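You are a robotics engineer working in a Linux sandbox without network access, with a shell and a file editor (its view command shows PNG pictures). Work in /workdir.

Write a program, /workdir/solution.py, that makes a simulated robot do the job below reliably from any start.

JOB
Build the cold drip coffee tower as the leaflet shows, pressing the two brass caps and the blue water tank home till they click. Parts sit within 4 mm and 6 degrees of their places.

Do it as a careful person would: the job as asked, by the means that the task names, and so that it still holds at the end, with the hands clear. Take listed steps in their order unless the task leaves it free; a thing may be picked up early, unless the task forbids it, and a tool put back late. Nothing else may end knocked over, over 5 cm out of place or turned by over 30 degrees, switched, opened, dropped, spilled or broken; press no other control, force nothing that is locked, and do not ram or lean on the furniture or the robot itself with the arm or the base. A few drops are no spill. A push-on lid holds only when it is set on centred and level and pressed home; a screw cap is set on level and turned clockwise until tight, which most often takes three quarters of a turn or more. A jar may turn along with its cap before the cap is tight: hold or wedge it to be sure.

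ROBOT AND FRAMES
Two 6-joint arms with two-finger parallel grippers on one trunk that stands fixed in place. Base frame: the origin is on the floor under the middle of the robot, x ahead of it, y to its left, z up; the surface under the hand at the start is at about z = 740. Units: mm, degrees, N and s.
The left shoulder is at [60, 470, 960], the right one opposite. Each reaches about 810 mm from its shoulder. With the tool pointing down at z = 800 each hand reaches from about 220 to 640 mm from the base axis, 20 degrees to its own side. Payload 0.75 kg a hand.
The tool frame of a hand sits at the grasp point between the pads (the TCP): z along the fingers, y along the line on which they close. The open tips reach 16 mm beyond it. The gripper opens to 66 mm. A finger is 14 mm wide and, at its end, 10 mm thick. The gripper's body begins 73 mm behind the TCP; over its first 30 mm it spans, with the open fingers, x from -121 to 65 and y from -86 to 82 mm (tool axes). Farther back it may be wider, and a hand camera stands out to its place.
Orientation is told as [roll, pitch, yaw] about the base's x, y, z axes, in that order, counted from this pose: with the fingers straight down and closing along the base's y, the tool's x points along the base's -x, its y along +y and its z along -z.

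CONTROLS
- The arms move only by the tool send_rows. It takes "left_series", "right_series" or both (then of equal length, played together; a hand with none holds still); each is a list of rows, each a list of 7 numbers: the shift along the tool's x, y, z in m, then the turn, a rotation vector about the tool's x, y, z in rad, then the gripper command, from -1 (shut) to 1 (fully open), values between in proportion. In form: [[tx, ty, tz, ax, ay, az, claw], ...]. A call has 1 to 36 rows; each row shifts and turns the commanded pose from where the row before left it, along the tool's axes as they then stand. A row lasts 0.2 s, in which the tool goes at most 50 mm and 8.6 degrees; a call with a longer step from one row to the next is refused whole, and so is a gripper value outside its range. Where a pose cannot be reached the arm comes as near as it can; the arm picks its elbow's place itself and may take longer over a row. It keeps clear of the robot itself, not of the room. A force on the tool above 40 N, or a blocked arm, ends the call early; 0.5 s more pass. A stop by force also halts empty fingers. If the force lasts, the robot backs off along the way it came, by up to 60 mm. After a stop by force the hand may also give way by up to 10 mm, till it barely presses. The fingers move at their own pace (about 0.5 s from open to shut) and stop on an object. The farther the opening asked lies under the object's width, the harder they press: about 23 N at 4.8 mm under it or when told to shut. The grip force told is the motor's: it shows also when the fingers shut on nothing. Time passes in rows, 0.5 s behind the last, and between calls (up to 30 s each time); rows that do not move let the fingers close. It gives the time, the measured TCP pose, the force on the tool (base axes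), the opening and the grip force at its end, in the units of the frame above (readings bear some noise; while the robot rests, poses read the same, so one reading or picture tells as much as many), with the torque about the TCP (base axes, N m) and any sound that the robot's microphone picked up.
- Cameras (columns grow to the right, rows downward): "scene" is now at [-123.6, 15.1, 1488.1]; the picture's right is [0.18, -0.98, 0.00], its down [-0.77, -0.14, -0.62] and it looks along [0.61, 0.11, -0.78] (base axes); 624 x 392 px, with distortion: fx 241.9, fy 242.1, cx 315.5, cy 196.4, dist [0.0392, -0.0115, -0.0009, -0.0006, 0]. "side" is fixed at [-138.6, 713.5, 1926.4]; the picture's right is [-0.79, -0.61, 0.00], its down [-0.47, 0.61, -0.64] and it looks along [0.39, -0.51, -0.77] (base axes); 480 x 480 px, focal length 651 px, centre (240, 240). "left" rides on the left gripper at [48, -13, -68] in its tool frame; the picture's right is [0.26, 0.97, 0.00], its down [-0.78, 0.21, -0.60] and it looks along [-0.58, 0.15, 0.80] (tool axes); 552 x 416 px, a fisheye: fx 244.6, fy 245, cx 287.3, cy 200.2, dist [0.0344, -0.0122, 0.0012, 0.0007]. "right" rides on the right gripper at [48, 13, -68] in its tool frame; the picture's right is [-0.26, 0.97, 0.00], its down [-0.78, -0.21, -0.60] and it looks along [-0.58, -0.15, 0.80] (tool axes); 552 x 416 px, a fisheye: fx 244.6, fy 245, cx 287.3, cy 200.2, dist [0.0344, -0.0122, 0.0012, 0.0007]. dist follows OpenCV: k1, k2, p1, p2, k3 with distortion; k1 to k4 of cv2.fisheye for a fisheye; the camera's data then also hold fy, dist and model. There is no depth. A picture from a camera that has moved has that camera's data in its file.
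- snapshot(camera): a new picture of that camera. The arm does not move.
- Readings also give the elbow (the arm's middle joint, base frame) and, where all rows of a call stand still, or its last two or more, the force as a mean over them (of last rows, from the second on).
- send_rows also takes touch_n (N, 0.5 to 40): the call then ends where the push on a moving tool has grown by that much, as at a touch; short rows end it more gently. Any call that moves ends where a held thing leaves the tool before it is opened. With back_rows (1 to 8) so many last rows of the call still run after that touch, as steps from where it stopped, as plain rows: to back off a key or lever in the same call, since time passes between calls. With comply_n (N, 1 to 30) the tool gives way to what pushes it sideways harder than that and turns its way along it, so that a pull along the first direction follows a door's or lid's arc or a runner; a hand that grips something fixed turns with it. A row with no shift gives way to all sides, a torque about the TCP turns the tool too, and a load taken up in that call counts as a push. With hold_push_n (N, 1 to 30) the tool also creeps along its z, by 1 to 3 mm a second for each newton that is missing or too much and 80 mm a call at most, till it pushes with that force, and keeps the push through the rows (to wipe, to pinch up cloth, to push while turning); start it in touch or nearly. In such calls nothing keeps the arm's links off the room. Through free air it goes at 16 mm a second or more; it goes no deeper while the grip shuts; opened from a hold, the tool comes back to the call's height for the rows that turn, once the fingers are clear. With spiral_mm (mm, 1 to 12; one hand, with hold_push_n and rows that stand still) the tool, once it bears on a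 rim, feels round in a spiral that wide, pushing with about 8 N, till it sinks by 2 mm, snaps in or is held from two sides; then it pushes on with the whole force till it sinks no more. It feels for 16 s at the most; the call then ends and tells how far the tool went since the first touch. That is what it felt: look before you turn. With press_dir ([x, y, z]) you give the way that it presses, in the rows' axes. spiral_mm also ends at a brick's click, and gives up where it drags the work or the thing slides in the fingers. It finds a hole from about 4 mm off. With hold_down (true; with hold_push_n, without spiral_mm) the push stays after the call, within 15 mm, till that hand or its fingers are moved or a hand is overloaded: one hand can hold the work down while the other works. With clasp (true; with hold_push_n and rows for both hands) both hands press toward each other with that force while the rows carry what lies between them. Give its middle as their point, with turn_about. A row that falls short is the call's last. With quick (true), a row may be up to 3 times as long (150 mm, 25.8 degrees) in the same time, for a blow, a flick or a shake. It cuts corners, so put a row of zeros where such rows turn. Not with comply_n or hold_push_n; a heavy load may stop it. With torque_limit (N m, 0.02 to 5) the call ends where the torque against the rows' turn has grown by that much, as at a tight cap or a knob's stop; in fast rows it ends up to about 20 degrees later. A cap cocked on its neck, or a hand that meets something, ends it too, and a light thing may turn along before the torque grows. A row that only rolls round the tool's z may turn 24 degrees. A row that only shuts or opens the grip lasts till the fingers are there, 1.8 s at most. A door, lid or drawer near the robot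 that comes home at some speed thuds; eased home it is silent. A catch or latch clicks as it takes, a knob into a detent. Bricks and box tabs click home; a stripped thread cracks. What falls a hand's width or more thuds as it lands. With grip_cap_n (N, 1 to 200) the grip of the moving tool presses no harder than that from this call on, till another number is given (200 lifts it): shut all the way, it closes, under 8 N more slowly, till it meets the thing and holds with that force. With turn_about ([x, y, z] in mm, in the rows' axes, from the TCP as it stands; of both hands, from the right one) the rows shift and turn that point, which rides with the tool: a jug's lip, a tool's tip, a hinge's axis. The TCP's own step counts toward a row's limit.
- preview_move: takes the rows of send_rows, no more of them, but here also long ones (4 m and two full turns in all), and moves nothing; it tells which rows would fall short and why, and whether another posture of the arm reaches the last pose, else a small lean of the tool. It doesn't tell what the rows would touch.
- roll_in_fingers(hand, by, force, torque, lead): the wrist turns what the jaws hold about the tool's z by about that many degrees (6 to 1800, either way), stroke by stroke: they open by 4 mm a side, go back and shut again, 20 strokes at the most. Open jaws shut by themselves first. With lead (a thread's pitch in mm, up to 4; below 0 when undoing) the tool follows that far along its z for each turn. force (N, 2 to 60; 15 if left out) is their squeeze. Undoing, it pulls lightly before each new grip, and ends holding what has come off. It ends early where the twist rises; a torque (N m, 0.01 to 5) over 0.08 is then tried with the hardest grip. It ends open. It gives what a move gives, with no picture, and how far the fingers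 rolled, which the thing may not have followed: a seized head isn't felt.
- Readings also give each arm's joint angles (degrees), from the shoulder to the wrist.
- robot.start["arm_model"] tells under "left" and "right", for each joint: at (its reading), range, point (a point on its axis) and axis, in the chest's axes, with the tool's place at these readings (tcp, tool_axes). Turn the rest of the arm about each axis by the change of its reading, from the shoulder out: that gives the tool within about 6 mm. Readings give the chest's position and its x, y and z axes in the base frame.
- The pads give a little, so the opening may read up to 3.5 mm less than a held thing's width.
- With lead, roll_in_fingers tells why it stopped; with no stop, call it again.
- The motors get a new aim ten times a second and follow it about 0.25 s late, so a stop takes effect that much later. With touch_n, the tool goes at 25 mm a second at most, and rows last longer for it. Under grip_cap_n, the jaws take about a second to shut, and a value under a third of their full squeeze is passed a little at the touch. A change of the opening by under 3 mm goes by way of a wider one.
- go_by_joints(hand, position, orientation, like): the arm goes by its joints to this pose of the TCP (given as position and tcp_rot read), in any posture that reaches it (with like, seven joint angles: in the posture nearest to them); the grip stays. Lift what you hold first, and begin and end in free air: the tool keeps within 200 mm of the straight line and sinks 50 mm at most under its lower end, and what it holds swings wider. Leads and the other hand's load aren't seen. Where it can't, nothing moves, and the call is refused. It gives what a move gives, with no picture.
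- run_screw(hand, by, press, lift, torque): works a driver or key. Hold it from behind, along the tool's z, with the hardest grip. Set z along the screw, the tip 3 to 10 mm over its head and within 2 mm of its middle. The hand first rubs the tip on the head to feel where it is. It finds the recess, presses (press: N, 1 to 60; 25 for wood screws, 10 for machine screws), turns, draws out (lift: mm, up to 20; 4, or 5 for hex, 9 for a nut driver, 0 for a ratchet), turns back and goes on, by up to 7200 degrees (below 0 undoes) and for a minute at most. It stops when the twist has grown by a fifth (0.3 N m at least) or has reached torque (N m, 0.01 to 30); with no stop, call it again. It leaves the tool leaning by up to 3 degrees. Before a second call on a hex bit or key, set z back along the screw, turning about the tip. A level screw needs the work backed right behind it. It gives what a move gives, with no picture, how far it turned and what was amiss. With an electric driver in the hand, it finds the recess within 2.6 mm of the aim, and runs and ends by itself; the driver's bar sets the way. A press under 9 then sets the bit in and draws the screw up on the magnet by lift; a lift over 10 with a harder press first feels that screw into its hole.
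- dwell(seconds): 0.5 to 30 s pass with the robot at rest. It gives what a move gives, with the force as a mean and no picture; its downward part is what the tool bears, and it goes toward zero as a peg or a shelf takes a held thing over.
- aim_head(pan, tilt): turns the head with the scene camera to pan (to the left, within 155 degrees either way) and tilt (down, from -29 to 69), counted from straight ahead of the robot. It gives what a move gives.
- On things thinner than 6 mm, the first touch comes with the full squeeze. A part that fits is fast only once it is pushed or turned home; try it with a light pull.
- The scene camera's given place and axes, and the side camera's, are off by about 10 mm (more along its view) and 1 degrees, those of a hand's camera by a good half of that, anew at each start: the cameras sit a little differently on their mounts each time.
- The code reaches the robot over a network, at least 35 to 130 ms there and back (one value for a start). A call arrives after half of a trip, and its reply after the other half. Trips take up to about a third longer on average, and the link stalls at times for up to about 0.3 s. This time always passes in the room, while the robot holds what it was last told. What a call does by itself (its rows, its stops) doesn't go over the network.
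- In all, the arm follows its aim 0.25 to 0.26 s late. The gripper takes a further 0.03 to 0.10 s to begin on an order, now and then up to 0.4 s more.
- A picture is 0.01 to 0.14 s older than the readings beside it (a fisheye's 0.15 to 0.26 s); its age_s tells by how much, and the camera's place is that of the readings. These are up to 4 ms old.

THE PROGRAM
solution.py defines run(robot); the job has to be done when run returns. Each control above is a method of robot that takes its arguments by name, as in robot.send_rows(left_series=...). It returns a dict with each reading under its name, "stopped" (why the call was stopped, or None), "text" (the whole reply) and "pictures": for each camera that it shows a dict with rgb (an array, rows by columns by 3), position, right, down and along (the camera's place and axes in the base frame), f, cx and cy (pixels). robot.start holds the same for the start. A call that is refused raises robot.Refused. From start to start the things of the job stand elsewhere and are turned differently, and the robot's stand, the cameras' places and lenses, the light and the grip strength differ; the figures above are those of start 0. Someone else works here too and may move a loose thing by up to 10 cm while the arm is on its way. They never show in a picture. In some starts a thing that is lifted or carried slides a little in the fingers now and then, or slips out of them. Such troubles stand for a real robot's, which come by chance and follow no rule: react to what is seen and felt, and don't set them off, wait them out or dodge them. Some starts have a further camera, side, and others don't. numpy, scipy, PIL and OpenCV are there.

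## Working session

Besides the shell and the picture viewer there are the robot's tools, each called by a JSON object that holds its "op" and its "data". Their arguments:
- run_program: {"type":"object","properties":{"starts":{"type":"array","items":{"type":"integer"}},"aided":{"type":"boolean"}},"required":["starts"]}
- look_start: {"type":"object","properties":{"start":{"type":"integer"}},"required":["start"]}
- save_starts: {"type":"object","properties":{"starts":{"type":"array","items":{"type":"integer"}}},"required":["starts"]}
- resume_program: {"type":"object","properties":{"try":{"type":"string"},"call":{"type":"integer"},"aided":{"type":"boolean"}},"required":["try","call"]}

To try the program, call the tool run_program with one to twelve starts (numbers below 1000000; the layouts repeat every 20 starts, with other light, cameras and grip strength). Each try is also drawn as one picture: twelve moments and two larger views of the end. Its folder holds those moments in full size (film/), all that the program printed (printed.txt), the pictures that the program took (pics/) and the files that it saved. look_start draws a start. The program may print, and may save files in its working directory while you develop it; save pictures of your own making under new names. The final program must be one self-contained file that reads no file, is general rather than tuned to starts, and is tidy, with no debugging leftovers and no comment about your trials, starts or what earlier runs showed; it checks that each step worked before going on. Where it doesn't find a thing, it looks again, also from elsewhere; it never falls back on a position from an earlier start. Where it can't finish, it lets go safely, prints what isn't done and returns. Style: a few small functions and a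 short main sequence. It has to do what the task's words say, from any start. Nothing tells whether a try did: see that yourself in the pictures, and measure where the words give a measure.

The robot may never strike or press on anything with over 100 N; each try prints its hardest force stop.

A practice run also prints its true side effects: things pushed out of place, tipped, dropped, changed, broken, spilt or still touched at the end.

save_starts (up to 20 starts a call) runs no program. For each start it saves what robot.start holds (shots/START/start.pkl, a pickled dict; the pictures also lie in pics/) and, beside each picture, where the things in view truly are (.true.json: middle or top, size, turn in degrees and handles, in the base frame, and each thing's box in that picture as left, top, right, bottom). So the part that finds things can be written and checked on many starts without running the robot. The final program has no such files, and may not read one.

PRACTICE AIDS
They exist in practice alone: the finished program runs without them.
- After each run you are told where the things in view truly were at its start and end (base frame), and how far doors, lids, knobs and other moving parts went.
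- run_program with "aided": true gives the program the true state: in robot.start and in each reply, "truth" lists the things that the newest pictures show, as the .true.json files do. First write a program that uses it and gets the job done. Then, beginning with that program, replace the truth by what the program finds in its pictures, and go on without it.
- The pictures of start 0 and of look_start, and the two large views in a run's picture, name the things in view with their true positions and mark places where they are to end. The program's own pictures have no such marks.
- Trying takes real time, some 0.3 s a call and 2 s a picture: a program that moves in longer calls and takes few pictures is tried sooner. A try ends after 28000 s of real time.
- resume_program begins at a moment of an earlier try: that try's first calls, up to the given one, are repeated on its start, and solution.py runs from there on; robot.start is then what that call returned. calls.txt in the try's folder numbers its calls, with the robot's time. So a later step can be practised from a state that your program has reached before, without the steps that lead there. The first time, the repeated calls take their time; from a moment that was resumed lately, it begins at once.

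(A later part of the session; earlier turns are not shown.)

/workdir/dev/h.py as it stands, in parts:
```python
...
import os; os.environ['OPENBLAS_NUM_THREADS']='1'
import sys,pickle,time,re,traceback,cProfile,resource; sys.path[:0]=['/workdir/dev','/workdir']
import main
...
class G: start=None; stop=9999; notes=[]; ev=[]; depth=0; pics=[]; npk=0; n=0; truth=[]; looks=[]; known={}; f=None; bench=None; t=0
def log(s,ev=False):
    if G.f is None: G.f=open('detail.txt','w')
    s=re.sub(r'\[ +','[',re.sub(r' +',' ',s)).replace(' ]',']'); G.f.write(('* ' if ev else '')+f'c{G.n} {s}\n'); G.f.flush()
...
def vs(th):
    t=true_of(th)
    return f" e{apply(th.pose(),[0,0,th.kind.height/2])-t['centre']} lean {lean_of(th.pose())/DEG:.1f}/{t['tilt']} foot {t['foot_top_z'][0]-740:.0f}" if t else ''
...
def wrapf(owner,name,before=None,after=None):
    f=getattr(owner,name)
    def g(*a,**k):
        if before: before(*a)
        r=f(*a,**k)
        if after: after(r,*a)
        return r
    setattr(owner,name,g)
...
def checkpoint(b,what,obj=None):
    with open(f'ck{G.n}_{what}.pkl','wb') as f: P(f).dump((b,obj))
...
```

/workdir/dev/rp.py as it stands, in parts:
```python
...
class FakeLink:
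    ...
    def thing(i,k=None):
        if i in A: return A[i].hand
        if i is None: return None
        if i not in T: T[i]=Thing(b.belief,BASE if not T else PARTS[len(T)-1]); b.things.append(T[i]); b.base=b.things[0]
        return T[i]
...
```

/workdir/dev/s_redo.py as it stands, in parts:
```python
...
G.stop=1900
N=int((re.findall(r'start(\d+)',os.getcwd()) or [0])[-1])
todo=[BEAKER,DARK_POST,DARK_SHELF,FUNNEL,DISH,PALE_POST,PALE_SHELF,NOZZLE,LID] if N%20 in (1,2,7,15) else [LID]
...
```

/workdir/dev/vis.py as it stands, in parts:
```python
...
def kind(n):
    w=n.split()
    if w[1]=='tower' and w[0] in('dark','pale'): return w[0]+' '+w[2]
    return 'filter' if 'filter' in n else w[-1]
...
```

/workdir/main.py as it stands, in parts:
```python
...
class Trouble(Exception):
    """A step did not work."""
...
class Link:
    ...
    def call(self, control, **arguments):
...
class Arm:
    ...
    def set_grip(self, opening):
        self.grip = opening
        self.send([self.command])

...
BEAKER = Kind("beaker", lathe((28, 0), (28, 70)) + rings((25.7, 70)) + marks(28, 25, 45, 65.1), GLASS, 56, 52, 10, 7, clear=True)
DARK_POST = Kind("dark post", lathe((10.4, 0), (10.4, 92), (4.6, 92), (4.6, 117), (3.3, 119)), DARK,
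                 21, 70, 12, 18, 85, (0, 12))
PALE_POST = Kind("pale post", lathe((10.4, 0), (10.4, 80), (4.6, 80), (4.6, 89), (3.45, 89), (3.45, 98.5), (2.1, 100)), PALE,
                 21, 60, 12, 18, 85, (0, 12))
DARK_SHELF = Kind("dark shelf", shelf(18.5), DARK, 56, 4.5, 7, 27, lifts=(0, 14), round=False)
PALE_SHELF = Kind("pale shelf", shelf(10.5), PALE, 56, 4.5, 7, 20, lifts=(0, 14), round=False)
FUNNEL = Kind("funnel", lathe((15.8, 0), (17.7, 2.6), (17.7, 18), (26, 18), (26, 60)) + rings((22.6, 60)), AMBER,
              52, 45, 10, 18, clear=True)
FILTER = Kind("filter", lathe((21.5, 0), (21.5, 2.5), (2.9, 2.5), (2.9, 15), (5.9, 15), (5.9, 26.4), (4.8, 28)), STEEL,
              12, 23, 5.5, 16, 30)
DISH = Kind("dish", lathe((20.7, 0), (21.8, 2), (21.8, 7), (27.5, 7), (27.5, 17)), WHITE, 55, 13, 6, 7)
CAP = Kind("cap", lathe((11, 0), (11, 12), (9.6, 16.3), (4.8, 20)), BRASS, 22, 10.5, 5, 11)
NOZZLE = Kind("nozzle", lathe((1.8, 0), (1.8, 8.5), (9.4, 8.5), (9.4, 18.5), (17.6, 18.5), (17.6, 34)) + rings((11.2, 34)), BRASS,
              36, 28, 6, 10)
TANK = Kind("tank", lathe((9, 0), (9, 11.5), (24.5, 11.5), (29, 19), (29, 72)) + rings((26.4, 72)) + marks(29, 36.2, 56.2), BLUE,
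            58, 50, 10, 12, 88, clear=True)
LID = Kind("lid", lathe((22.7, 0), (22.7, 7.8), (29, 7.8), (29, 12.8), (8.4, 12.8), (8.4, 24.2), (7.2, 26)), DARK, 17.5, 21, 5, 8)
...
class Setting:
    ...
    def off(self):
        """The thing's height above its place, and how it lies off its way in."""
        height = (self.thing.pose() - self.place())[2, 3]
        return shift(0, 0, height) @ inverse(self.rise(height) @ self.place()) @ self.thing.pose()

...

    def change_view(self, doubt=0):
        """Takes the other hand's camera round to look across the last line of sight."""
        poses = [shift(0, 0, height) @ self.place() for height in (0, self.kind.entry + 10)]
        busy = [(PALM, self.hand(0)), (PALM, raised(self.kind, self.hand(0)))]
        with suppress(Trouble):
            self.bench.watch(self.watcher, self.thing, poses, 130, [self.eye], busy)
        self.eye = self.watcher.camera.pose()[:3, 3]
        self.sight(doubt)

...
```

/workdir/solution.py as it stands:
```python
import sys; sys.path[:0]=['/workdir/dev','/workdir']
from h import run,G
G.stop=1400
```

```bash
cd /workdir/dev; export OPENBLAS_NUM_THREADS=1; cat > s_drop.py <<'E'
import sys,os,re; sys.path[:0]=['/workdir/dev','/workdir']
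import h
from h import *
G.stop=1500
N=int((re.findall(r'start(\d+)',os.getcwd()) or [0])[-1])
K=[BEAKER,DARK_POST,DARK_SHELF,FUNNEL,FILTER,DISH,PALE_POST,PALE_SHELF,CAP,NOZZLE,TANK,LID]
todo={K[(N+4*j)%12]:('lined' if j==(N//4)%3 else 'hover') for j in range(3)}
def drop(s,when):
    if todo.get(s.kind)==when and s.goal.supports:
        del todo[s.kind]; log(f'DROP {s.kind.name} {when} off {s.off()[:3,3]}',True)
        s.arm.set_grip(min(s.kind.width+10,66)); s.bench.link.call('dwell',seconds=1); s.arm.set_grip(0); raise Trouble('dropped')
wrapf(Setting,'change_view',lambda s,*a:drop(s,'hover'))
wrapf(Setting,'enter',lambda s,*a:drop(s,'lined'))
wrapf(Setting,'fell_in',None,lambda r,s:log(f'FELL_IN {r} lost {s.thing.lost}'+vs(s.thing),True))
wrapf(Bench,'search',lambda b,t:checkpoint(b,'search'+t.kind.name.replace(' ','')))
log(f'todo {[(k.name,w) for k,w in todo.items()]}',True)
E
cp s_drop.py ../solution.py; cd ..
```

```text
(no output)
```

{"op": "run_program", "data": {"starts": [440,441,442,443,444,445,446,447,448,449,450,451], "aided": true}}

```text
start 440: the program ran to its end; ended at 2393 s after 1500 calls; force stops 0; side effects: tower cap1 is still touched; picture: runs/052_start440/film.png
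truly, at the start (base frame, mm): coffee tower base middle [426.0, -60.0, 759.0], turned -90.0 degrees; dark tower post middle [630.0, 231.0, 811.0], turned -80.0 degrees; pale tower post middle [650.0, 117.0, 802.0], turned -80.0 degrees; dark tower post middle [640.0, 174.0, 811.0], turned -80.0 degrees; pale tower post middle [660.0, 60.0, 802.0], turned -80.0 degrees; dark tower shelf middle [504.0, -348.0, 758.0], turned -90.0 degrees; pale tower shelf middle [594.0, -349.0, 758.0], turned -90.0 degrees; small glass beaker middle [313.0, -184.0, 775.0], turned 157.0 degrees; amber coffee funnel middle [355.0, 420.0, 770.0], turned -51.0 degrees; steel filter disc middle [348.0, 276.0, 754.0], turned -102.0 degrees; white drip dish middle [535.0, 8.0, 748.0], turned 24.0 degrees; brass drip nozzle middle [358.0, -313.0, 753.0], turned 148.0 degrees; wooden tank lid middle [553.0, 127.0, 753.0], turned -175.0 degrees; brass post cap middle [310.0, -64.0, 750.0], turned -24.0 degrees; brass post cap middle [596.0, -111.0, 750.0], turned 174.0 degrees; blue water tank middle [272.0, -365.0, 768.0], turned -112.0 degrees
truly, at the end (base frame, mm): coffee tower base middle [426.0, -60.0, 759.0], turned -90.0 degrees; dark tower post middle [426.0, -132.0, 819.0], turned -133.0 degrees; pale tower post middle [426.0, -132.0, 911.0], turned -117.0 degrees; dark tower post middle [426.0, 12.0, 819.0], turned -100.0 degrees; pale tower post middle [426.0, 12.0, 911.0], turned -162.0 degrees; dark tower shelf middle [426.0, -60.0, 856.0], turned -90.0 degrees; pale tower shelf middle [294.0, 29.0, 744.0], turned -110.0 degrees; small glass beaker middle [426.0, -59.0, 795.0], turned 143.0 degrees; amber coffee funnel middle [426.0, -61.0, 873.0], turned -173.0 degrees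; steel filter disc middle [427.0, -61.0, 880.0], turned 149.0 degrees; white drip dish middle [426.0, -60.0, 904.0], turned 49.0 degrees; brass drip nozzle middle [358.0, -313.0, 753.0], turned 148.0 degrees; wooden tank lid middle [553.0, 127.0, 753.0], turned -175.0 degrees; brass post cap middle [218.0, -7.0, 56.0], turned -147.0 degrees; brass post cap middle [323.0, 101.0, 765.0], turned -116.0 degrees; blue water tank middle [272.0, -365.0, 768.0], turned -112.0 degrees

start 441: the program ran to its end; ended at 1080 s after 639 calls; force stops 0; side effects: none; picture: runs/052_start441/film.png
truly, at the start (base frame, mm): coffee tower base middle [369.0, 48.0, 759.0], turned -89.0 degrees; dark tower post middle [684.0, 284.0, 811.0], turned -115.0 degrees; pale tower post middle [635.0, 179.0, 802.0], turned -115.0 degrees; dark tower post middle [660.0, 232.0, 811.0], turned -115.0 degrees; pale tower post middle [611.0, 127.0, 802.0], turned -115.0 degrees; dark tower shelf middle [472.0, -329.0, 758.0], turned -85.0 degrees; pale tower shelf middle [561.0, -321.0, 758.0], turned -85.0 degrees; small glass beaker middle [395.0, -154.0, 775.0], turned -90.0 degrees; amber coffee funnel middle [586.0, 22.0, 770.0], turned 172.0 degrees; steel filter disc middle [379.0, 245.0, 754.0], turned -4.0 degrees; white drip dish middle [314.0, -152.0, 748.0], turned -92.0 degrees; brass drip nozzle middle [502.0, -97.0, 757.0], turned 140.0 degrees; wooden tank lid middle [482.0, 254.0, 753.0], turned 80.0 degrees; brass post cap middle [530.0, 79.0, 750.0], turned 172.0 degrees; brass post cap middle [493.0, -153.0, 750.0], turned 77.0 degrees; blue water tank middle [287.0, -288.0, 776.0], turned -41.0 degrees
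truly, at the end (base frame, mm): coffee tower base middle [369.0, 48.0, 759.0], turned -89.0 degrees; dark tower post middle [370.0, -24.0, 819.0], turned -158.0 degrees; pale tower post middle [370.0, -25.0, 911.0], turned -122.0 degrees; dark tower post middle [367.0, 120.0, 819.0], turned -116.0 degrees; pale tower post middle [367.0, 119.0, 911.0], turned -134.0 degrees; dark tower shelf middle [368.0, 48.0, 856.0], turned -89.0 degrees; pale tower shelf middle [368.0, 47.0, 945.0], turned -89.0 degrees; small glass beaker middle [369.0, 48.0, 795.0], turned -68.0 degrees; amber coffee funnel middle [368.0, 48.0, 873.0], turned 147.0 degrees; steel filter disc middle [367.0, 47.0, 880.0], turned -22.0 degrees; white drip dish middle [368.0, 49.0, 904.0], turned -109.0 degrees; brass drip nozzle middle [367.0, 46.0, 948.0], turned 157.0 degrees; wooden tank lid middle [367.0, 45.0, 1033.0], turned 57.0 degrees; brass post cap middle [367.0, 119.0, 960.0], turned -177.0 degrees; brass post cap middle [370.0, -25.0, 960.0], turned 95.0 degrees; blue water tank middle [367.0, 46.0, 991.0], turned 82.0 degrees

start 442: the program ran to its end; ended at 1374 s after 768 calls; force stops 0; side effects: none; picture: runs/052_start442/film.png
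truly, at the start (base frame, mm): coffee tower base middle [536.0, -26.0, 759.0], turned 87.0 degrees; dark tower post middle [664.0, 318.0, 811.0], turned -90.0 degrees; pale tower post middle [663.0, 202.0, 802.0], turned -90.0 degrees; dark tower post middle [663.0, 260.0, 811.0], turned -90.0 degrees; pale tower post middle [662.0, 144.0, 802.0], turned -90.0 degrees; dark tower shelf middle [480.0, -346.0, 758.0], turned -87.0 degrees; pale tower shelf middle [570.0, -341.0, 758.0], turned -87.0 degrees; small glass beaker middle [429.0, 243.0, 775.0], turned -88.0 degrees; amber coffee funnel middle [509.0, 401.0, 770.0], turned 64.0 degrees; steel filter disc middle [413.0, 78.0, 754.0], turned 26.0 degrees; white drip dish middle [407.0, -49.0, 748.0], turned -135.0 degrees; brass drip nozzle middle [304.0, -147.0, 757.0], turned -41.0 degrees; wooden tank lid middle [325.0, 264.0, 753.0], turned -134.0 degrees; brass post cap middle [421.0, -189.0, 750.0], turned -24.0 degrees; brass post cap middle [325.0, -378.0, 750.0], turned 104.0 degrees; blue water tank middle [287.0, -66.0, 776.0], turned -26.0 degrees
truly, at the end (base frame, mm): coffee tower base middle [536.0, -27.0, 759.0], turned 87.0 degrees; dark tower post middle [541.0, 46.0, 819.0], turned -105.0 degrees; pale tower post middle [532.0, -99.0, 911.0], turned 14.0 degrees; dark tower post middle [532.0, -98.0, 819.0], turned -63.0 degrees; pale tower post middle [540.0, 45.0, 911.0], turned -121.0 degrees; dark tower shelf middle [536.0, -27.0, 856.0], turned -93.0 degrees; pale tower shelf middle [535.0, -27.0, 945.0], turned 87.0 degrees; small glass beaker middle [536.0, -28.0, 795.0], turned -17.0 degrees; amber coffee funnel middle [537.0, -27.0, 873.0], turned 123.0 degrees; steel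 filter disc middle [538.0, -26.0, 880.0], turned 10.0 degrees; white drip dish middle [537.0, -27.0, 904.0], turned -171.0 degrees; brass drip nozzle middle [535.0, -28.0, 948.0], turned -125.0 degrees; wooden tank lid middle [535.0, -28.0, 1033.0], turned -34.0 degrees; brass post cap middle [540.0, 45.0, 960.0], turned -120.0 degrees; brass post cap middle [532.0, -99.0, 960.0], turned -6.0 degrees; blue water tank middle [535.0, -28.0, 991.0], turned -145.0 degrees

start 443: the program ran to its end; ended at 1101 s after 618 calls; force stops 0; side effects: none; picture: runs/052_start443/film.png
truly, at the start (base frame, mm): coffee tower base middle [431.0, -85.0, 759.0], turned 108.0 degrees; dark tower post middle [579.0, 371.0, 811.0], turned -119.0 degrees; pale tower post middle [523.0, 269.0, 802.0], turned -119.0 degrees; dark tower post middle [551.0, 320.0, 811.0], turned -119.0 degrees; pale tower post middle [496.0, 218.0, 802.0], turned -119.0 degrees; dark tower shelf middle [469.0, -317.0, 758.0], turned -96.0 degrees; pale tower shelf middle [558.0, -326.0, 758.0], turned -96.0 degrees; small glass beaker middle [482.0, 103.0, 775.0], turned 5.0 degrees; amber coffee funnel middle [340.0, 415.0, 770.0], turned -98.0 degrees; steel filter disc middle [312.0, 279.0, 754.0], turned -18.0 degrees; white drip dish middle [386.0, 276.0, 748.0], turned 95.0 degrees; brass drip nozzle middle [291.0, 4.0, 757.0], turned 1.0 degrees; wooden tank lid middle [333.0, 170.0, 753.0], turned 106.0 degrees; brass post cap middle [588.0, -44.0, 750.0], turned 158.0 degrees; brass post cap middle [595.0, -92.0, 750.0], turned 96.0 degrees; blue water tank middle [365.0, -487.0, 776.0], turned -175.0 degrees
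truly, at the end (base frame, mm): coffee tower base middle [431.0, -85.0, 759.0], turned 108.0 degrees; dark tower post middle [453.0, -154.0, 819.0], turned -81.0 degrees; pale tower post middle [409.0, -17.0, 911.0], turned -159.0 degrees; dark tower post middle [409.0, -17.0, 819.0], turned -97.0 degrees; pale tower post middle [454.0, -154.0, 911.0], turned 137.0 degrees; dark tower shelf middle [431.0, -86.0, 856.0], turned -72.0 degrees; pale tower shelf middle [431.0, -85.0, 945.0], turned -72.0 degrees; small glass beaker middle [432.0, -86.0, 795.0], turned -1.0 degrees; amber coffee funnel middle [430.0, -86.0, 873.0], turned -38.0 degrees; steel filter disc middle [430.0, -85.0, 880.0], turned 60.0 degrees; white drip dish middle [431.0, -86.0, 904.0], turned 165.0 degrees; brass drip nozzle middle [432.0, -85.0, 948.0], turned -3.0 degrees; wooden tank lid middle [432.0, -86.0, 1033.0], turned 87.0 degrees; brass post cap middle [409.0, -17.0, 960.0], turned 128.0 degrees; brass post cap middle [454.0, -154.0, 960.0], turned 70.0 degrees; blue water tank middle [432.0, -85.0, 991.0], turned -117.0 degrees

start 444: the program ran to its end; ended at 893 s after 407 calls; force stops 0; side effects: none; picture: runs/052_start444/film.png
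truly, at the start (base frame, mm): coffee tower base middle [452.0, -145.0, 759.0], turned -23.0 degrees; dark tower post middle [622.0, 316.0, 811.0], turned -92.0 degrees; pale tower post middle [619.0, 200.0, 802.0], turned -92.0 degrees; dark tower post middle [621.0, 258.0, 811.0], turned -92.0 degrees; pale tower post middle [617.0, 142.0, 802.0], turned -92.0 degrees; dark tower shelf middle [498.0, -365.0, 758.0], turned -97.0 degrees; pale tower shelf middle [588.0, -376.0, 758.0], turned -97.0 degrees; small glass beaker middle [355.0, 316.0, 775.0], turned -78.0 degrees; amber coffee funnel middle [440.0, 261.0, 770.0], turned -170.0 degrees; steel filter disc middle [483.0, 65.0, 754.0], turned 10.0 degrees; white drip dish middle [634.0, -44.0, 748.0], turned 25.0 degrees; brass drip nozzle middle [305.0, -307.0, 757.0], turned -115.0 degrees; wooden tank lid middle [421.0, 159.0, 753.0], turned -180.0 degrees; brass post cap middle [307.0, -373.0, 750.0], turned 45.0 degrees; brass post cap middle [333.0, -13.0, 750.0], turned -130.0 degrees; blue water tank middle [284.0, -468.0, 768.0], turned 107.0 degrees
truly, at the end (base frame, mm): coffee tower base middle [452.0, -145.0, 759.0], turned -23.0 degrees; dark tower post middle [518.0, -173.0, 820.0], turned -122.0 degrees; pale tower post middle [617.0, 202.0, 802.0], turned -91.0 degrees; dark tower post middle [386.0, -117.0, 820.0], turned -111.0 degrees; pale tower post middle [617.0, 144.0, 802.0], turned -91.0 degrees; dark tower shelf middle [452.0, -144.0, 857.0], turned 157.0 degrees; pale tower shelf middle [588.0, -376.0, 758.0], turned -97.0 degrees; small glass beaker middle [453.0, -144.0, 795.0], turned -131.0 degrees; amber coffee funnel middle [453.0, -145.0, 873.0], turned 54.0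 degrees; steel filter disc middle [454.0, -146.0, 880.0], turned 6.0 degrees; white drip dish middle [634.0, -44.0, 748.0], turned 25.0 degrees; brass drip nozzle middle [305.0, -307.0, 757.0], turned -115.0 degrees; wooden tank lid middle [421.0, 159.0, 753.0], turned -180.0 degrees; brass post cap middle [307.0, -373.0, 750.0], turned 45.0 degrees; brass post cap middle [333.0, -13.0, 750.0], turned -130.0 degrees; blue water tank middle [284.0, -468.0, 768.0], turned 107.0 degrees

start 445: the program ran to its end; ended at 1409 s after 757 calls; force stops 0; side effects: none; picture: runs/052_start445/film.png
truly, at the start (base frame, mm): coffee tower base middle [481.0, -160.0, 759.0], turned 177.0 degrees; dark tower post middle [692.0, 313.0, 811.0], turned -119.0 degrees; pale tower post middle [636.0, 212.0, 802.0], turned -119.0 degrees; dark tower post middle [664.0, 263.0, 811.0], turned -119.0 degrees; pale tower post middle [608.0, 161.0, 802.0], turned -119.0 degrees; dark tower shelf middle [496.0, -399.0, 758.0], turned -79.0 degrees; pale tower shelf middle [584.0, -381.0, 758.0], turned -79.0 degrees; small glass beaker middle [642.0, 23.0, 775.0], turned -4.0 degrees; amber coffee funnel middle [384.0, 60.0, 770.0], turned 152.0 degrees; steel filter disc middle [401.0, 212.0, 754.0], turned -42.0 degrees; white drip dish middle [488.0, 74.0, 748.0], turned 22.0 degrees; brass drip nozzle middle [306.0, -277.0, 757.0], turned -122.0 degrees; wooden tank lid middle [464.0, 297.0, 753.0], turned 67.0 degrees; brass post cap middle [318.0, -137.0, 750.0], turned 56.0 degrees; brass post cap middle [412.0, -13.0, 750.0], turned 51.0 degrees; blue water tank middle [349.0, -477.0, 776.0], turned 12.0 degrees
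truly, at the end (base frame, mm): coffee tower base middle [481.0, -160.0, 759.0], turned 177.0 degrees; dark tower post middle [553.0, -163.0, 819.0], turned -139.0 degrees; pale tower post middle [409.0, -156.0, 911.0], turned 151.0 degrees; dark tower post middle [409.0, -156.0, 819.0], turned -103.0 degrees; pale tower post middle [553.0, -164.0, 911.0], turned 147.0 degrees; dark tower shelf middle [481.0, -160.0, 856.0], turned -3.0 degrees; pale tower shelf middle [480.0, -159.0, 945.0], turned -3.0 degrees; small glass beaker middle [481.0, -161.0, 795.0], turned -34.0 degrees; amber coffee funnel middle [482.0, -161.0, 873.0], turned 138.0 degrees; steel filter disc middle [481.0, -162.0, 880.0], turned -85.0 degrees; white drip dish middle [481.0, -161.0, 904.0], turned 8.0 degrees; brass drip nozzle middle [480.0, -159.0, 948.0], turned 138.0 degrees; wooden tank lid middle [479.0, -159.0, 1033.0], turned 10.0 degrees; brass post cap middle [409.0, -156.0, 960.0], turned -29.0 degrees; brass post cap middle [553.0, -164.0, 960.0], turned 37.0 degrees; blue water tank middle [480.0, -159.0, 991.0], turned 54.0 degrees

start 446: the program ran to its end; ended at 1481 s after 774 calls; force stops 0; side effects: none; picture: runs/052_start446/film.png
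truly, at the start (base frame, mm): coffee tower base middle [428.0, -21.0, 759.0], turned -85.0 degrees; dark tower post middle [483.0, 314.0, 811.0], turned -89.0 degrees; pale tower post middle [485.0, 198.0, 802.0], turned -89.0 degrees; dark tower post middle [484.0, 256.0, 811.0], turned -89.0 degrees; pale tower post middle [486.0, 140.0, 802.0], turned -89.0 degrees; dark tower shelf middle [489.0, -366.0, 758.0], turned -96.0 degrees; pale tower shelf middle [578.0, -375.0, 758.0], turned -96.0 degrees; small glass beaker middle [579.0, 43.0, 775.0], turned 31.0 degrees; amber coffee funnel middle [386.0, 157.0, 770.0], turned 57.0 degrees; steel filter disc middle [335.0, 409.0, 754.0], turned 61.0 degrees; white drip dish middle [636.0, 233.0, 748.0], turned 168.0 degrees; brass drip nozzle middle [304.0, -86.0, 757.0], turned 102.0 degrees; wooden tank lid middle [467.0, 443.0, 753.0], turned -12.0 degrees; brass post cap middle [323.0, 79.0, 750.0], turned -162.0 degrees; brass post cap middle [401.0, -430.0, 750.0], turned -22.0 degrees; blue water tank middle [285.0, -369.0, 768.0], turned -33.0 degrees
truly, at the end (base frame, mm): coffee tower base middle [428.0, -21.0, 759.0], turned -85.0 degrees; dark tower post middle [422.0, 51.0, 819.0], turned -86.0 degrees; pale tower post middle [422.0, 51.0, 911.0], turned -89.0 degrees; dark tower post middle [434.0, -93.0, 819.0], turned -79.0 degrees; pale tower post middle [434.0, -92.0, 911.0], turned -43.0 degrees; dark tower shelf middle [428.0, -21.0, 856.0], turned -85.0 degrees; pale tower shelf middle [428.0, -20.0, 945.0], turned -85.0 degrees; small glass beaker middle [427.0, -21.0, 795.0], turned 25.0 degrees; amber coffee funnel middle [428.0, -22.0, 873.0], turned 43.0 degrees; steel filter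 disc middle [429.0, -21.0, 880.0], turned -69.0 degrees; white drip dish middle [428.0, -22.0, 904.0], turned 152.0 degrees; brass drip nozzle middle [427.0, -20.0, 948.0], turned 89.0 degrees; wooden tank lid middle [467.0, 443.0, 753.0], turned -12.0 degrees; brass post cap middle [422.0, 51.0, 960.0], turned -127.0 degrees; brass post cap middle [434.0, -92.0, 960.0], turned 17.0 degrees; blue water tank middle [427.0, -20.0, 991.0], turned 129.0 degrees

start 447: the program ran to its end; ended at 1279 s after 717 calls; force stops 0; side effects: none; picture: runs/052_start447/film.png
truly, at the start (base frame, mm): coffee tower base middle [457.0, -102.0, 759.0], turned -162.0 degrees; dark tower post middle [485.0, 223.0, 811.0], turned -125.0 degrees; pale tower post middle [419.0, 128.0, 802.0], turned -125.0 degrees; dark tower post middle [452.0, 175.0, 811.0], turned -125.0 degrees; pale tower post middle [386.0, 80.0, 802.0], turned -125.0 degrees; dark tower shelf middle [496.0, -371.0, 758.0], turned -92.0 degrees; pale tower shelf middle [586.0, -374.0, 758.0], turned -92.0 degrees; small glass beaker middle [598.0, 172.0, 775.0], turned -78.0 degrees; amber coffee funnel middle [296.0, -33.0, 770.0], turned 93.0 degrees; steel filter disc middle [578.0, 358.0, 754.0], turned 108.0 degrees; white drip dish middle [638.0, 61.0, 748.0], turned -53.0 degrees; brass drip nozzle middle [302.0, -421.0, 757.0], turned -179.0 degrees; wooden tank lid middle [410.0, 324.0, 753.0], turned 91.0 degrees; brass post cap middle [427.0, 11.0, 750.0], turned 162.0 degrees; brass post cap middle [558.0, 55.0, 750.0], turned 35.0 degrees; blue water tank middle [391.0, -484.0, 776.0], turned 73.0 degrees
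truly, at the end (base frame, mm): coffee tower base middle [457.0, -102.0, 759.0], turned -162.0 degrees; dark tower post middle [526.0, -80.0, 819.0], turned -61.0 degrees; pale tower post middle [389.0, -125.0, 911.0], turned -132.0 degrees; dark tower post middle [389.0, -125.0, 819.0], turned -30.0 degrees; pale tower post middle [526.0, -80.0, 911.0], turned -144.0 degrees; dark tower shelf middle [457.0, -103.0, 856.0], turned -162.0 degrees; pale tower shelf middle [457.0, -102.0, 945.0], turned -162.0 degrees; small glass beaker middle [458.0, -103.0, 795.0], turned -177.0 degrees; amber coffee funnel middle [458.0, -103.0, 873.0], turned 39.0 degrees; steel filter disc middle [458.0, -102.0, 880.0], turned 8.0 degrees; white drip dish middle [459.0, -104.0, 904.0], turned -77.0 degrees; brass drip nozzle middle [457.0, -103.0, 948.0], turned -147.0 degrees; wooden tank lid middle [458.0, -103.0, 1033.0], turned 179.0 degrees; brass post cap middle [526.0, -80.0, 960.0], turned -163.0 degrees; brass post cap middle [389.0, -125.0, 960.0], turned 35.0 degrees; blue water tank middle [457.0, -103.0, 991.0], turned 114.0 degrees

start 448: the program ran to its end; ended at 1166 s after 660 calls; force stops 0; side effects: none; picture: runs/052_start448/film.png
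truly, at the start (base frame, mm): coffee tower base middle [420.0, -103.0, 759.0], turned 82.0 degrees; dark tower post middle [616.0, 314.0, 811.0], turned -74.0 degrees; pale tower post middle [648.0, 202.0, 802.0], turned -74.0 degrees; dark tower post middle [632.0, 258.0, 811.0], turned -74.0 degrees; pale tower post middle [663.0, 146.0, 802.0], turned -74.0 degrees; dark tower shelf middle [485.0, -367.0, 758.0], turned -96.0 degrees; pale tower shelf middle [575.0, -376.0, 758.0], turned -96.0 degrees; small glass beaker middle [365.0, 147.0, 775.0], turned 152.0 degrees; amber coffee funnel middle [397.0, 331.0, 770.0], turned 145.0 degrees; steel filter disc middle [377.0, 55.0, 754.0], turned 123.0 degrees; white drip dish middle [465.0, 206.0, 748.0], turned -13.0 degrees; brass drip nozzle middle [309.0, -119.0, 757.0], turned 59.0 degrees; wooden tank lid middle [561.0, 46.0, 753.0], turned 178.0 degrees; brass post cap middle [341.0, -488.0, 750.0], turned -37.0 degrees; brass post cap middle [564.0, -28.0, 750.0], turned 150.0 degrees; blue water tank middle [291.0, -296.0, 776.0], turned -40.0 degrees
truly, at the end (base frame, mm): coffee tower base middle [420.0, -103.0, 759.0], turned 82.0 degrees; dark tower post middle [431.0, -32.0, 819.0], turned -100.0 degrees; pale tower post middle [431.0, -32.0, 911.0], turned -106.0 degrees; dark tower post middle [410.0, -175.0, 819.0], turned -48.0 degrees; pale tower post middle [410.0, -175.0, 911.0], turned -73.0 degrees; dark tower shelf middle [420.0, -103.0, 856.0], turned -98.0 degrees; pale tower shelf middle [420.0, -104.0, 945.0], turned -98.0 degrees; small glass beaker middle [421.0, -104.0, 795.0], turned 74.0 degrees; amber coffee funnel middle [421.0, -104.0, 873.0], turned 1.0 degrees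; steel filter disc middle [421.0, -103.0, 880.0], turned 156.0 degrees; white drip dish middle [421.0, -105.0, 904.0], turned -132.0 degrees; brass drip nozzle middle [420.0, -104.0, 948.0], turned -26.0 degrees; wooden tank lid middle [420.0, -105.0, 1033.0], turned -168.0 degrees; brass post cap middle [431.0, -32.0, 960.0], turned 89.0 degrees; brass post cap middle [410.0, -175.0, 960.0], turned 14.0 degrees; blue water tank middle [420.0, -104.0, 991.0], turned -35.0 degrees

start 449: the program ran to its end; ended at 1074 s after 633 calls; force stops 0; side effects: none; picture: runs/052_start449/film.png
truly, at the start (base frame, mm): coffee tower base middle [473.0, -77.0, 759.0], turned -179.0 degrees; dark tower post middle [384.0, 205.0, 811.0], turned -89.0 degrees; pale tower post middle [387.0, 89.0, 802.0], turned -89.0 degrees; dark tower post middle [386.0, 147.0, 811.0], turned -89.0 degrees; pale tower post middle [389.0, 31.0, 802.0], turned -89.0 degrees; dark tower shelf middle [457.0, -479.0, 758.0], turned -97.0 degrees; pale tower shelf middle [546.0, -490.0, 758.0], turned -97.0 degrees; small glass beaker middle [283.0, 196.0, 775.0], turned 116.0 degrees; amber coffee funnel middle [306.0, 54.0, 770.0], turned -128.0 degrees; steel filter disc middle [436.0, 328.0, 754.0], turned -37.0 degrees; white drip dish middle [616.0, 188.0, 748.0], turned -97.0 degrees; brass drip nozzle middle [533.0, -222.0, 757.0], turned 171.0 degrees; wooden tank lid middle [264.0, -69.0, 753.0], turned 73.0 degrees; brass post cap middle [295.0, -181.0, 750.0], turned 147.0 degrees; brass post cap middle [402.0, -335.0, 750.0], turned 92.0 degrees; blue water tank middle [428.0, -264.0, 776.0], turned -16.0 degrees
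truly, at the end (base frame, mm): coffee tower base middle [473.0, -77.0, 759.0], turned -179.0 degrees; dark tower post middle [401.0, -78.0, 819.0], turned -80.0 degrees; pale tower post middle [546.0, -76.0, 911.0], turned -122.0 degrees; dark tower post middle [546.0, -76.0, 819.0], turned 5.0 degrees; pale tower post middle [401.0, -77.0, 911.0], turned -86.0 degrees; dark tower shelf middle [474.0, -76.0, 856.0], turned -179.0 degrees; pale tower shelf middle [474.0, -77.0, 945.0], turned -179.0 degrees; small glass beaker middle [474.0, -76.0, 795.0], turned 145.0 degrees; amber coffee funnel middle [474.0, -75.0, 873.0], turned -129.0 degrees; steel filter disc middle [473.0, -76.0, 880.0], turned -72.0 degrees; white drip dish middle [474.0, -75.0, 904.0], turned -143.0 degrees; brass drip nozzle middle [473.0, -78.0, 948.0], turned -114.0 degrees; wooden tank lid middle [474.0, -78.0, 1033.0], turned 16.0 degrees; brass post cap middle [401.0, -77.0, 960.0], turned 125.0 degrees; brass post cap middle [546.0, -76.0, 960.0], turned 18.0 degrees; blue water tank middle [473.0, -78.0, 991.0], turned -6.0 degrees

start 450: the program ran to its end; ended at 1037 s after 615 calls; force stops 0; side effects: none; picture: runs/052_start450/film.png
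truly, at the start (base frame, mm): coffee tower base middle [384.0, -84.0, 759.0], turned 34.0 degrees; dark tower post middle [570.0, 326.0, 811.0], turned -90.0 degrees; pale tower post middle [570.0, 210.0, 802.0], turned -90.0 degrees; dark tower post middle [570.0, 268.0, 811.0], turned -90.0 degrees; pale tower post middle [570.0, 152.0, 802.0], turned -90.0 degrees; dark tower shelf middle [503.0, -358.0, 758.0], turned -89.0 degrees; pale tower shelf middle [593.0, -357.0, 758.0], turned -89.0 degrees; small glass beaker middle [379.0, 316.0, 775.0], turned 123.0 degrees; amber coffee funnel middle [365.0, 129.0, 770.0], turned -30.0 degrees; steel filter disc middle [451.0, 99.0, 754.0], turned -20.0 degrees; white drip dish middle [547.0, 81.0, 748.0], turned 88.0 degrees; brass drip nozzle middle [485.0, -225.0, 757.0], turned 165.0 degrees; wooden tank lid middle [676.0, 200.0, 753.0], turned 129.0 degrees; brass post cap middle [564.0, -11.0, 750.0], turned -91.0 degrees; brass post cap middle [350.0, -224.0, 750.0], turned 23.0 degrees; blue water tank middle [329.0, -361.0, 776.0], turned 105.0 degrees
truly, at the end (base frame, mm): coffee tower base middle [384.0, -84.0, 759.0], turned 34.0 degrees; dark tower post middle [324.0, -124.0, 819.0], turned -114.0 degrees; pale tower post middle [324.0, -124.0, 911.0], turned -107.0 degrees; dark tower post middle [443.0, -44.0, 819.0], turned -141.0 degrees; pale tower post middle [444.0, -44.0, 911.0], turned -114.0 degrees; dark tower shelf middle [384.0, -84.0, 856.0], turned -146.0 degrees; pale tower shelf middle [383.0, -84.0, 945.0], turned -146.0 degrees; small glass beaker middle [383.0, -85.0, 795.0], turned 159.0 degrees; amber coffee funnel middle [385.0, -84.0, 873.0], turned -48.0 degrees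; steel filter disc middle [385.0, -85.0, 880.0], turned -18.0 degrees; white drip dish middle [385.0, -85.0, 904.0], turned 23.0 degrees; brass drip nozzle middle [382.0, -84.0, 948.0], turned -171.0 degrees; wooden tank lid middle [382.0, -83.0, 1033.0], turned 111.0 degrees; brass post cap middle [444.0, -44.0, 960.0], turned -92.0 degrees; brass post cap middle [324.0, -124.0, 960.0], turned 50.0 degrees; blue water tank middle [382.0, -84.0, 991.0], turned 75.0 degrees

start 451: the program ran to its end; ended at 993 s after 569 calls; force stops 0; side effects: none; picture: runs/052_start451/film.png
truly, at the start (base frame, mm): coffee tower base middle [431.0, -59.0, 759.0], turned 176.0 degrees; dark tower post middle [666.0, 286.0, 811.0], turned -106.0 degrees; pale tower post middle [634.0, 174.0, 802.0], turned -106.0 degrees; dark tower post middle [650.0, 230.0, 811.0], turned -106.0 degrees; pale tower post middle [618.0, 119.0, 802.0], turned -106.0 degrees; dark tower shelf middle [538.0, -414.0, 758.0], turned -90.0 degrees; pale tower shelf middle [628.0, -415.0, 758.0], turned -90.0 degrees; small glass beaker middle [618.0, -138.0, 775.0], turned 136.0 degrees; amber coffee funnel middle [392.0, 388.0, 770.0], turned 90.0 degrees; steel filter disc middle [483.0, 352.0, 754.0], turned 35.0 degrees; white drip dish middle [592.0, -13.0, 748.0], turned -21.0 degrees; brass drip nozzle middle [450.0, -249.0, 757.0], turned -76.0 degrees; wooden tank lid middle [470.0, 184.0, 753.0], turned 73.0 degrees; brass post cap middle [402.0, -183.0, 750.0], turned 104.0 degrees; brass post cap middle [451.0, -169.0, 750.0], turned -67.0 degrees; blue water tank middle [628.0, -228.0, 776.0], turned -101.0 degrees
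truly, at the end (base frame, mm): coffee tower base middle [431.0, -59.0, 759.0], turned 176.0 degrees; dark tower post middle [503.0, -64.0, 819.0], turned -108.0 degrees; pale tower post middle [503.0, -64.0, 911.0], turned -103.0 degrees; dark tower post middle [360.0, -54.0, 819.0], turned -103.0 degrees; pale tower post middle [359.0, -54.0, 911.0], turned -123.0 degrees; dark tower shelf middle [432.0, -58.0, 856.0], turned 176.0 degrees; pale tower shelf middle [431.0, -58.0, 945.0], turned 176.0 degrees; small glass beaker middle [432.0, -59.0, 795.0], turned -159.0 degrees; amber coffee funnel middle [432.0, -59.0, 873.0], turned 139.0 degrees; steel filter disc middle [430.0, -58.0, 880.0], turned 69.0 degrees; white drip dish middle [431.0, -60.0, 904.0], turned 21.0 degrees; brass drip nozzle middle [431.0, -58.0, 948.0], turned -54.0 degrees; wooden tank lid middle [430.0, -58.0, 1033.0], turned 148.0 degrees; brass post cap middle [359.0, -54.0, 960.0], turned 137.0 degrees; brass post cap middle [503.0, -64.0, 960.0], turned -59.0 degrees; blue water tank middle [431.0, -58.0, 991.0], turned -76.0 degrees
```

```bash
cd /workdir; for f in runs/052_*/detail.txt; do echo "== $f"; grep -E '^\*' $f | grep -v todo | cut -c3-150 | head -24; done
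```

```text
== runs/052_start440/detail.txt
c80 found pale post e[6.2 6.6 0.] lean 0.0/0 foot 12
c88 found nozzle e[7.4 6.2 -0.3] lean 49.2/50 foot -14
c96 found tank e[5.6 4. 1.5] lean 88.1/90 foot -6
c111 DROP beaker hover off [-1. 0.2 29.9]
c114 PRINT beaker: dropped
c116 L47 recover r j1.0/0.2 beaker 0.67/612 d24.1/1.5 e[4.9 3.9 3.7] lean 1.3/0 foot 66 op 53.7 F[-1. -2. -7.]
c293 MOVED funnel [355. 420. 770.] -> [334. 353. 770.] tilt 0
c293 PRINT funnel: it is not where it was
c312 found funnel e[3.5 6.1 0.] lean 0.0/0 foot 0
c385 DROP filter lined off [0.2 0.6 18.3]
c396 FELL_IN True lost False e[7.1 5.9 1.9] lean 0.2/0 foot 126
c542 DROP cap hover off [0.4 -1.5 36.6]
c553 FELL_IN True lost False e[10.3 4.7 -4.9] lean 0.8/20 foot 211
c583 MOVED pale post [426. -132. 911.] -> [427. -140. 912.] tilt 6
c583 MOVED pale shelf [426. -60. 945.] -> [428. -73. 956.] tilt 7
c583 MOVED filter [427. -60. 880.] -> [428. -64. 881.] tilt 0
c583 MOVED dish [425. -61. 904.] -> [426. -65. 905.] tilt 0
c583 MOVED cap [426. -134. 965.] -> [428. -145. 961.] tilt 6
c858 TEXT heard: pop
c883 PRINT cap: it does not go in
c993 MOVED pale shelf [427. -73. 955.] -> [425. -69. 956.] tilt 7
c1159 PRINT cap: it does not go in
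c1299 TEXT heard: pop
c1357 MOVED pale shelf [424. -65. 956.] -> [424. -68. 967.] tilt 2
== runs/052_start441/detail.txt
c119 DROP dark post hover off [0.4 -0.3 43.2]
c130 FELL_IN True lost False e[7.3 1.2 1.4] lean 0.1/0 foot 20
c282 DROP dish lined off [-0.3 -0.3 10.6]
c285 PRINT dish: dropped
c293 L113 change_view r j1.7/0.1 dish 0.92/163 d9.2/1.0 e[7.7 1.1 -0.1] lean 1.1/1 foot 20 off [0.6 2. 21.4] mis 2.2 op 52.8 F[0. -0. 3.]
c556 DROP nozzle hover off [-0.1 0.1 33.8]
c567 FELL_IN True lost False e[8.2 2.2 0.4] lean 0.5/0 foot 191
c639 END looks 235 t1080.4 wall 1381 cpu 81 mem 482
== runs/052_start442/detail.txt
c192 DROP dark shelf hover off [0.1 -0.7 50.5]
c203 FELL_IN True lost False e[0.8 -5.2 -0.7] lean 0.2/0 foot 112
c357 DROP pale post lined off [-0.2 2.4 25.7]
c360 PRINT pale post: dropped
c364 TEXT stopped in row 22 (left hand): the held thing left the tool; the commanded pose is now the measured one
c365 FELL_IN False lost False e[-178.2 -8.7 -82.3] lean 11.4/1 foot 171
c365 PRINT pale post: stopped in row 22 (left hand): the held thing left the tool; the commanded pose is now the measured one
c383 found pale post e[0.8 -3.9 -0.4] lean 90.5/90 foot -4
c664 DROP tank hover off [-0.4 -0.4 34.4]
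c675 FELL_IN True lost False e[0.4 -6.2 -0.3] lean 0.3/0 foot 216
c768 END looks 264 t1373.9 wall 1636 cpu 82 mem 413
== runs/052_start443/detail.txt
c77 MOVED beaker [482. 103. 775.] -> [423. 94. 775.] tilt 0
c77 PRINT beaker: it is not where it was
c94 found beaker e[2.6 2.6 0.] lean 0.0/0 foot 0
c241 DROP funnel hover off [1.2 1.5 40.7]
c253 FELL_IN True lost False e[2.8 1.9 0.5] lean 0.5/0 foot 103
c438 DROP pale shelf lined off [-0.1 0.3 27.4]
c450 FELL_IN True lost False e[2.3 2.5 -0.6] lean 0.2/0 foot 201
c603 DROP lid hover off [-0.2 0.3 33.9]
c614 FELL_IN True lost False e[2. 2.5 -0.9] lean 0.1/0 foot 280
c618 END looks 222 t1100.9 wall 1333 cpu 77 mem 465
== runs/052_start444/detail.txt
c85 found tank e[-3.1 0.3 1.1] lean 89.7/90 foot -12
c107 DROP beaker lined off [0.6 0.7 13.5]
c110 PRINT beaker: dropped
c112 L46 recover l j0.5/0.1 beaker 0.58/815 d13.7/0.9 e[-0.7 -0.5 -0.6] lean 0.8/0 foot 66 op 55.1 F[3. -5. -6.]
c342 DROP filter hover off [0.1 0.2 43.2]
c353 FELL_IN True lost False e[-1.7 -0.4 1.4] lean 0.6/0 foot 126
c363 found dish e[-0.4 -1.3 0.5] lean 0.0/0 foot 0
c373 found dish e[0.6 -1.1 0.5] lean 0.0/0 foot 0
c381 found dish e[-0.5 -0.9 0.5] lean 0.0/0 foot 0
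c390 found dish e[0.3 -0.6 0.5] lean 0.0/0 foot 0
c398 found dish e[-0. -1. 0.5] lean 0.0/0 foot 0
c406 found dish e[-0.8 -1. 0.5] lean 0.0/0 foot 0
c406 PRINT Not done: dish, pale post, pale post, pale shelf, cap, cap, nozzle, tank, lid (the dish could not be brought to its place).
c407 END looks 158 t892.5 wall 960 cpu 63 mem 536
== runs/052_start445/detail.txt
c165 DROP dark post lined off [-0.1 0.4 22.7]
c168 PRINT dark post: dropped
c170 L69 recover r j0.2/0.0 dark post 0.74/248 d24.0/3.5 e[5.6 1.9 -1.4] lean 3.3/0 foot 70 op 19.2 F[1. 0. -6.]
c389 DROP dish hover off [-0.5 0.9 31.]
c400 FELL_IN True lost False e[1.6 1. 0.5] lean 0.0/0 foot 156
c592 MOVED nozzle [306. -277. 757.] -> [313. -214. 757.] tilt 180
c592 PRINT nozzle: it is not where it was
c610 found nozzle e[0.3 1.5 0.2] lean 179.5/180 foot 0
c653 DROP nozzle hover off [1. -0.4 29.8]
c664 FELL_IN True lost False e[2.1 1.3 0.3] lean 0.3/0 foot 191
c757 END looks 284 t1409.0 wall 1648 cpu 112 mem 526
== runs/052_start446/detail.txt
c81 found cap e[-8.8 -1.9 0.] lean 0.0/0 foot 0
c89 found tank e[-7.9 1.1 2.5] lean 92.4/90 foot -12
c224 DROP dark shelf lined off [-0. 0.1 30.8]
c236 FELL_IN True lost False e[-4.9 1.4 -0.9] lean 0.2/0 foot 112
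c351 DROP pale post hover off [0.1 -2.1 43.1]
c362 FELL_IN True lost False e[-4.9 2.2 -0.8] lean 0.4/0 foot 121
c564 DROP tank hover off [1. -1.8 34.8]
c573 FELL_IN False lost True e[-4.8 0.7 -0.8] lean 0.3/0 foot 216
c573 PRINT tank: dropped
c761 MOVED pale shelf [428. -20. 945.] -> [425. -16. 946.] tilt 1
c761 MOVED nozzle [428. -19. 948.] -> [426. -15. 949.] tilt 1
c761 MOVED cap [422. 51. 960.] -> [420. 55. 961.] tilt 2
c761 MOVED cap [434. -92. 960.] -> [431. -88. 961.] tilt 2
c761 MOVED tank [428. -19. 991.] -> [425. -15. 991.] tilt 1
c763 MOVED pale shelf [425. -16. 946.] -> [428. -20. 945.] tilt 0
c763 MOVED nozzle [426. -15. 949.] -> [427. -20. 948.] tilt 0
c763 MOVED cap [420. 55. 961.] -> [422. 51. 960.] tilt 0
c763 MOVED cap [431. -88. 961.] -> [434. -92. 960.] tilt 0
c763 MOVED tank [425. -15. 991.] -> [427. -20. 991.] tilt 0
c773 PRINT Not done: tank, lid (the tank is nowhere to be seen).
c774 END looks 294 t1481.2 wall 1634 cpu 107 mem 512
== runs/052_start447/detail.txt
c81 found filter e[1.5 8.9 0.] lean 0.0/0 foot 0
c86 MOVED beaker [598. 172. 775.] -> [546. 114. 775.] tilt 0
c86 PRINT beaker: it is not where it was
c105 found beaker e[3.2 4.7 0.] lean 0.0/0 foot 0
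c188 L72 change_view l j1.3/0.3 dark post 0.68/341 d13.2/11.9 e[4.9 3.2 3.4] lean 11.8/2 foot 52 off [-4.1 -11.7 37.1] mis 23.2 op 19.3 F[-0. 1. 2.]
c189 PRINT dark post: the place is out of reach
c205 L79 enter l j0.5/0.1 dark post 0.73/345 d9.4/7.7 e[-0.4 6.1 1.3] lean 7.6/9 foot 4 off [2.5 9.7 7.3] mis 16.6 op 19.3 F[1. -1. 3.]
c313 DROP funnel lined off [-0.4 0.2 23.2]
c316 PRINT funnel: dropped
c318 L122 recover r j0.3/0.1 funnel 0.76/283 d20.8/0.6 e[3.9 4.6 -0.] lean 0.7/1 foot 148 op 49.9 F[-1. -2. -6.]
c543 DROP pale shelf hover off [-0.9 0.9 45.]
c554 FELL_IN True lost False e[4.5 4.6 -0.5] lean 0.1/0 foot 201
c702 DROP lid hover off [0.5 -0.3 36.6]
c713 FELL_IN True lost False e[4. 5. -0.6] lean 0.3/0 foot 280
c717 END looks 266 t1279.0 wall 1534 cpu 92 mem 508
== runs/052_start448/detail.txt
c97 DROP beaker hover off [1. -0.3 32.2]
c108 FELL_IN True lost False e[0.1 -3.1 0.8] lean 0.2/0 foot 20
c287 DROP filter hover off [-1.8 0.9 42.1]
c298 FELL_IN True lost False e[-0.4 -3.9 1.2] lean 0.1/0 foot 126
c479 DROP cap lined off [0.5 0.3 25.5]
c490 FELL_IN True lost False e[0.2 -3.3 0.8] lean 0.4/0 foot 211
c660 END looks 242 t1166.4 wall 1441 cpu 80 mem 528
== runs/052_start449/detail.txt
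c117 DROP dark post hover off [-2.2 0.6 41.]
c128 FELL_IN True lost False e[0.5 5.8 1.2] lean 0.0/0 foot 20
c323 DROP dish hover off [-0.6 0.7 31.1]
c334 FELL_IN True lost False e[1.5 6. -0.5] lean 0.1/0 foot 156
c557 DROP nozzle lined off [-0.3 0.2 21.3]
c568 FELL_IN True lost False e[1.2 6.2 -0.5] lean 0.3/0 foot 191
c633 END looks 232 t1074.3 wall 1389 cpu 83 mem 497
== runs/052_start450/detail.txt
c198 DROP dark shelf hover off [-0. 0.5 50.9]
c209 FELL_IN True lost False e[-0.2 -1.6 -0.5] lean 0.3/0 foot 112
c319 DROP pale post hover off [-0.1 0.7 42.5]
c330 FELL_IN True lost False e[0. -0.8 -0.] lean 0.1/0 foot 121
c520 DROP tank lined off [0.6 -0.3 20.2]
c523 PRINT tank: dropped
c525 L199 recover r j0.5/0.1 tank 0.71/474 d21.3/1.4 e[0.7 -1.3 0.2] lean 0.4/0 foot 261 op 56.5 F[-9. -11. -8.]
c615 END looks 233 t1036.8 wall 1379 cpu 85 mem 557
== runs/052_start451/detail.txt
c245 DROP funnel hover off [1.8 0.2 41.9]
c256 FELL_IN True lost False e[0.9 1.1 0.5] lean 0.4/0 foot 103
c393 DROP pale shelf hover off [-1.3 0.8 44.7]
c404 FELL_IN True lost False e[0.5 0.9 -0.6] lean 0.1/0 foot 201
c554 DROP lid lined off [0.5 0.4 14.3]
c565 FELL_IN True lost False e[1.6 1.2 -0.2] lean 0.2/0 foot 280
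c569 END looks 212 t993.2 wall 1286 cpu 77 mem 473
```

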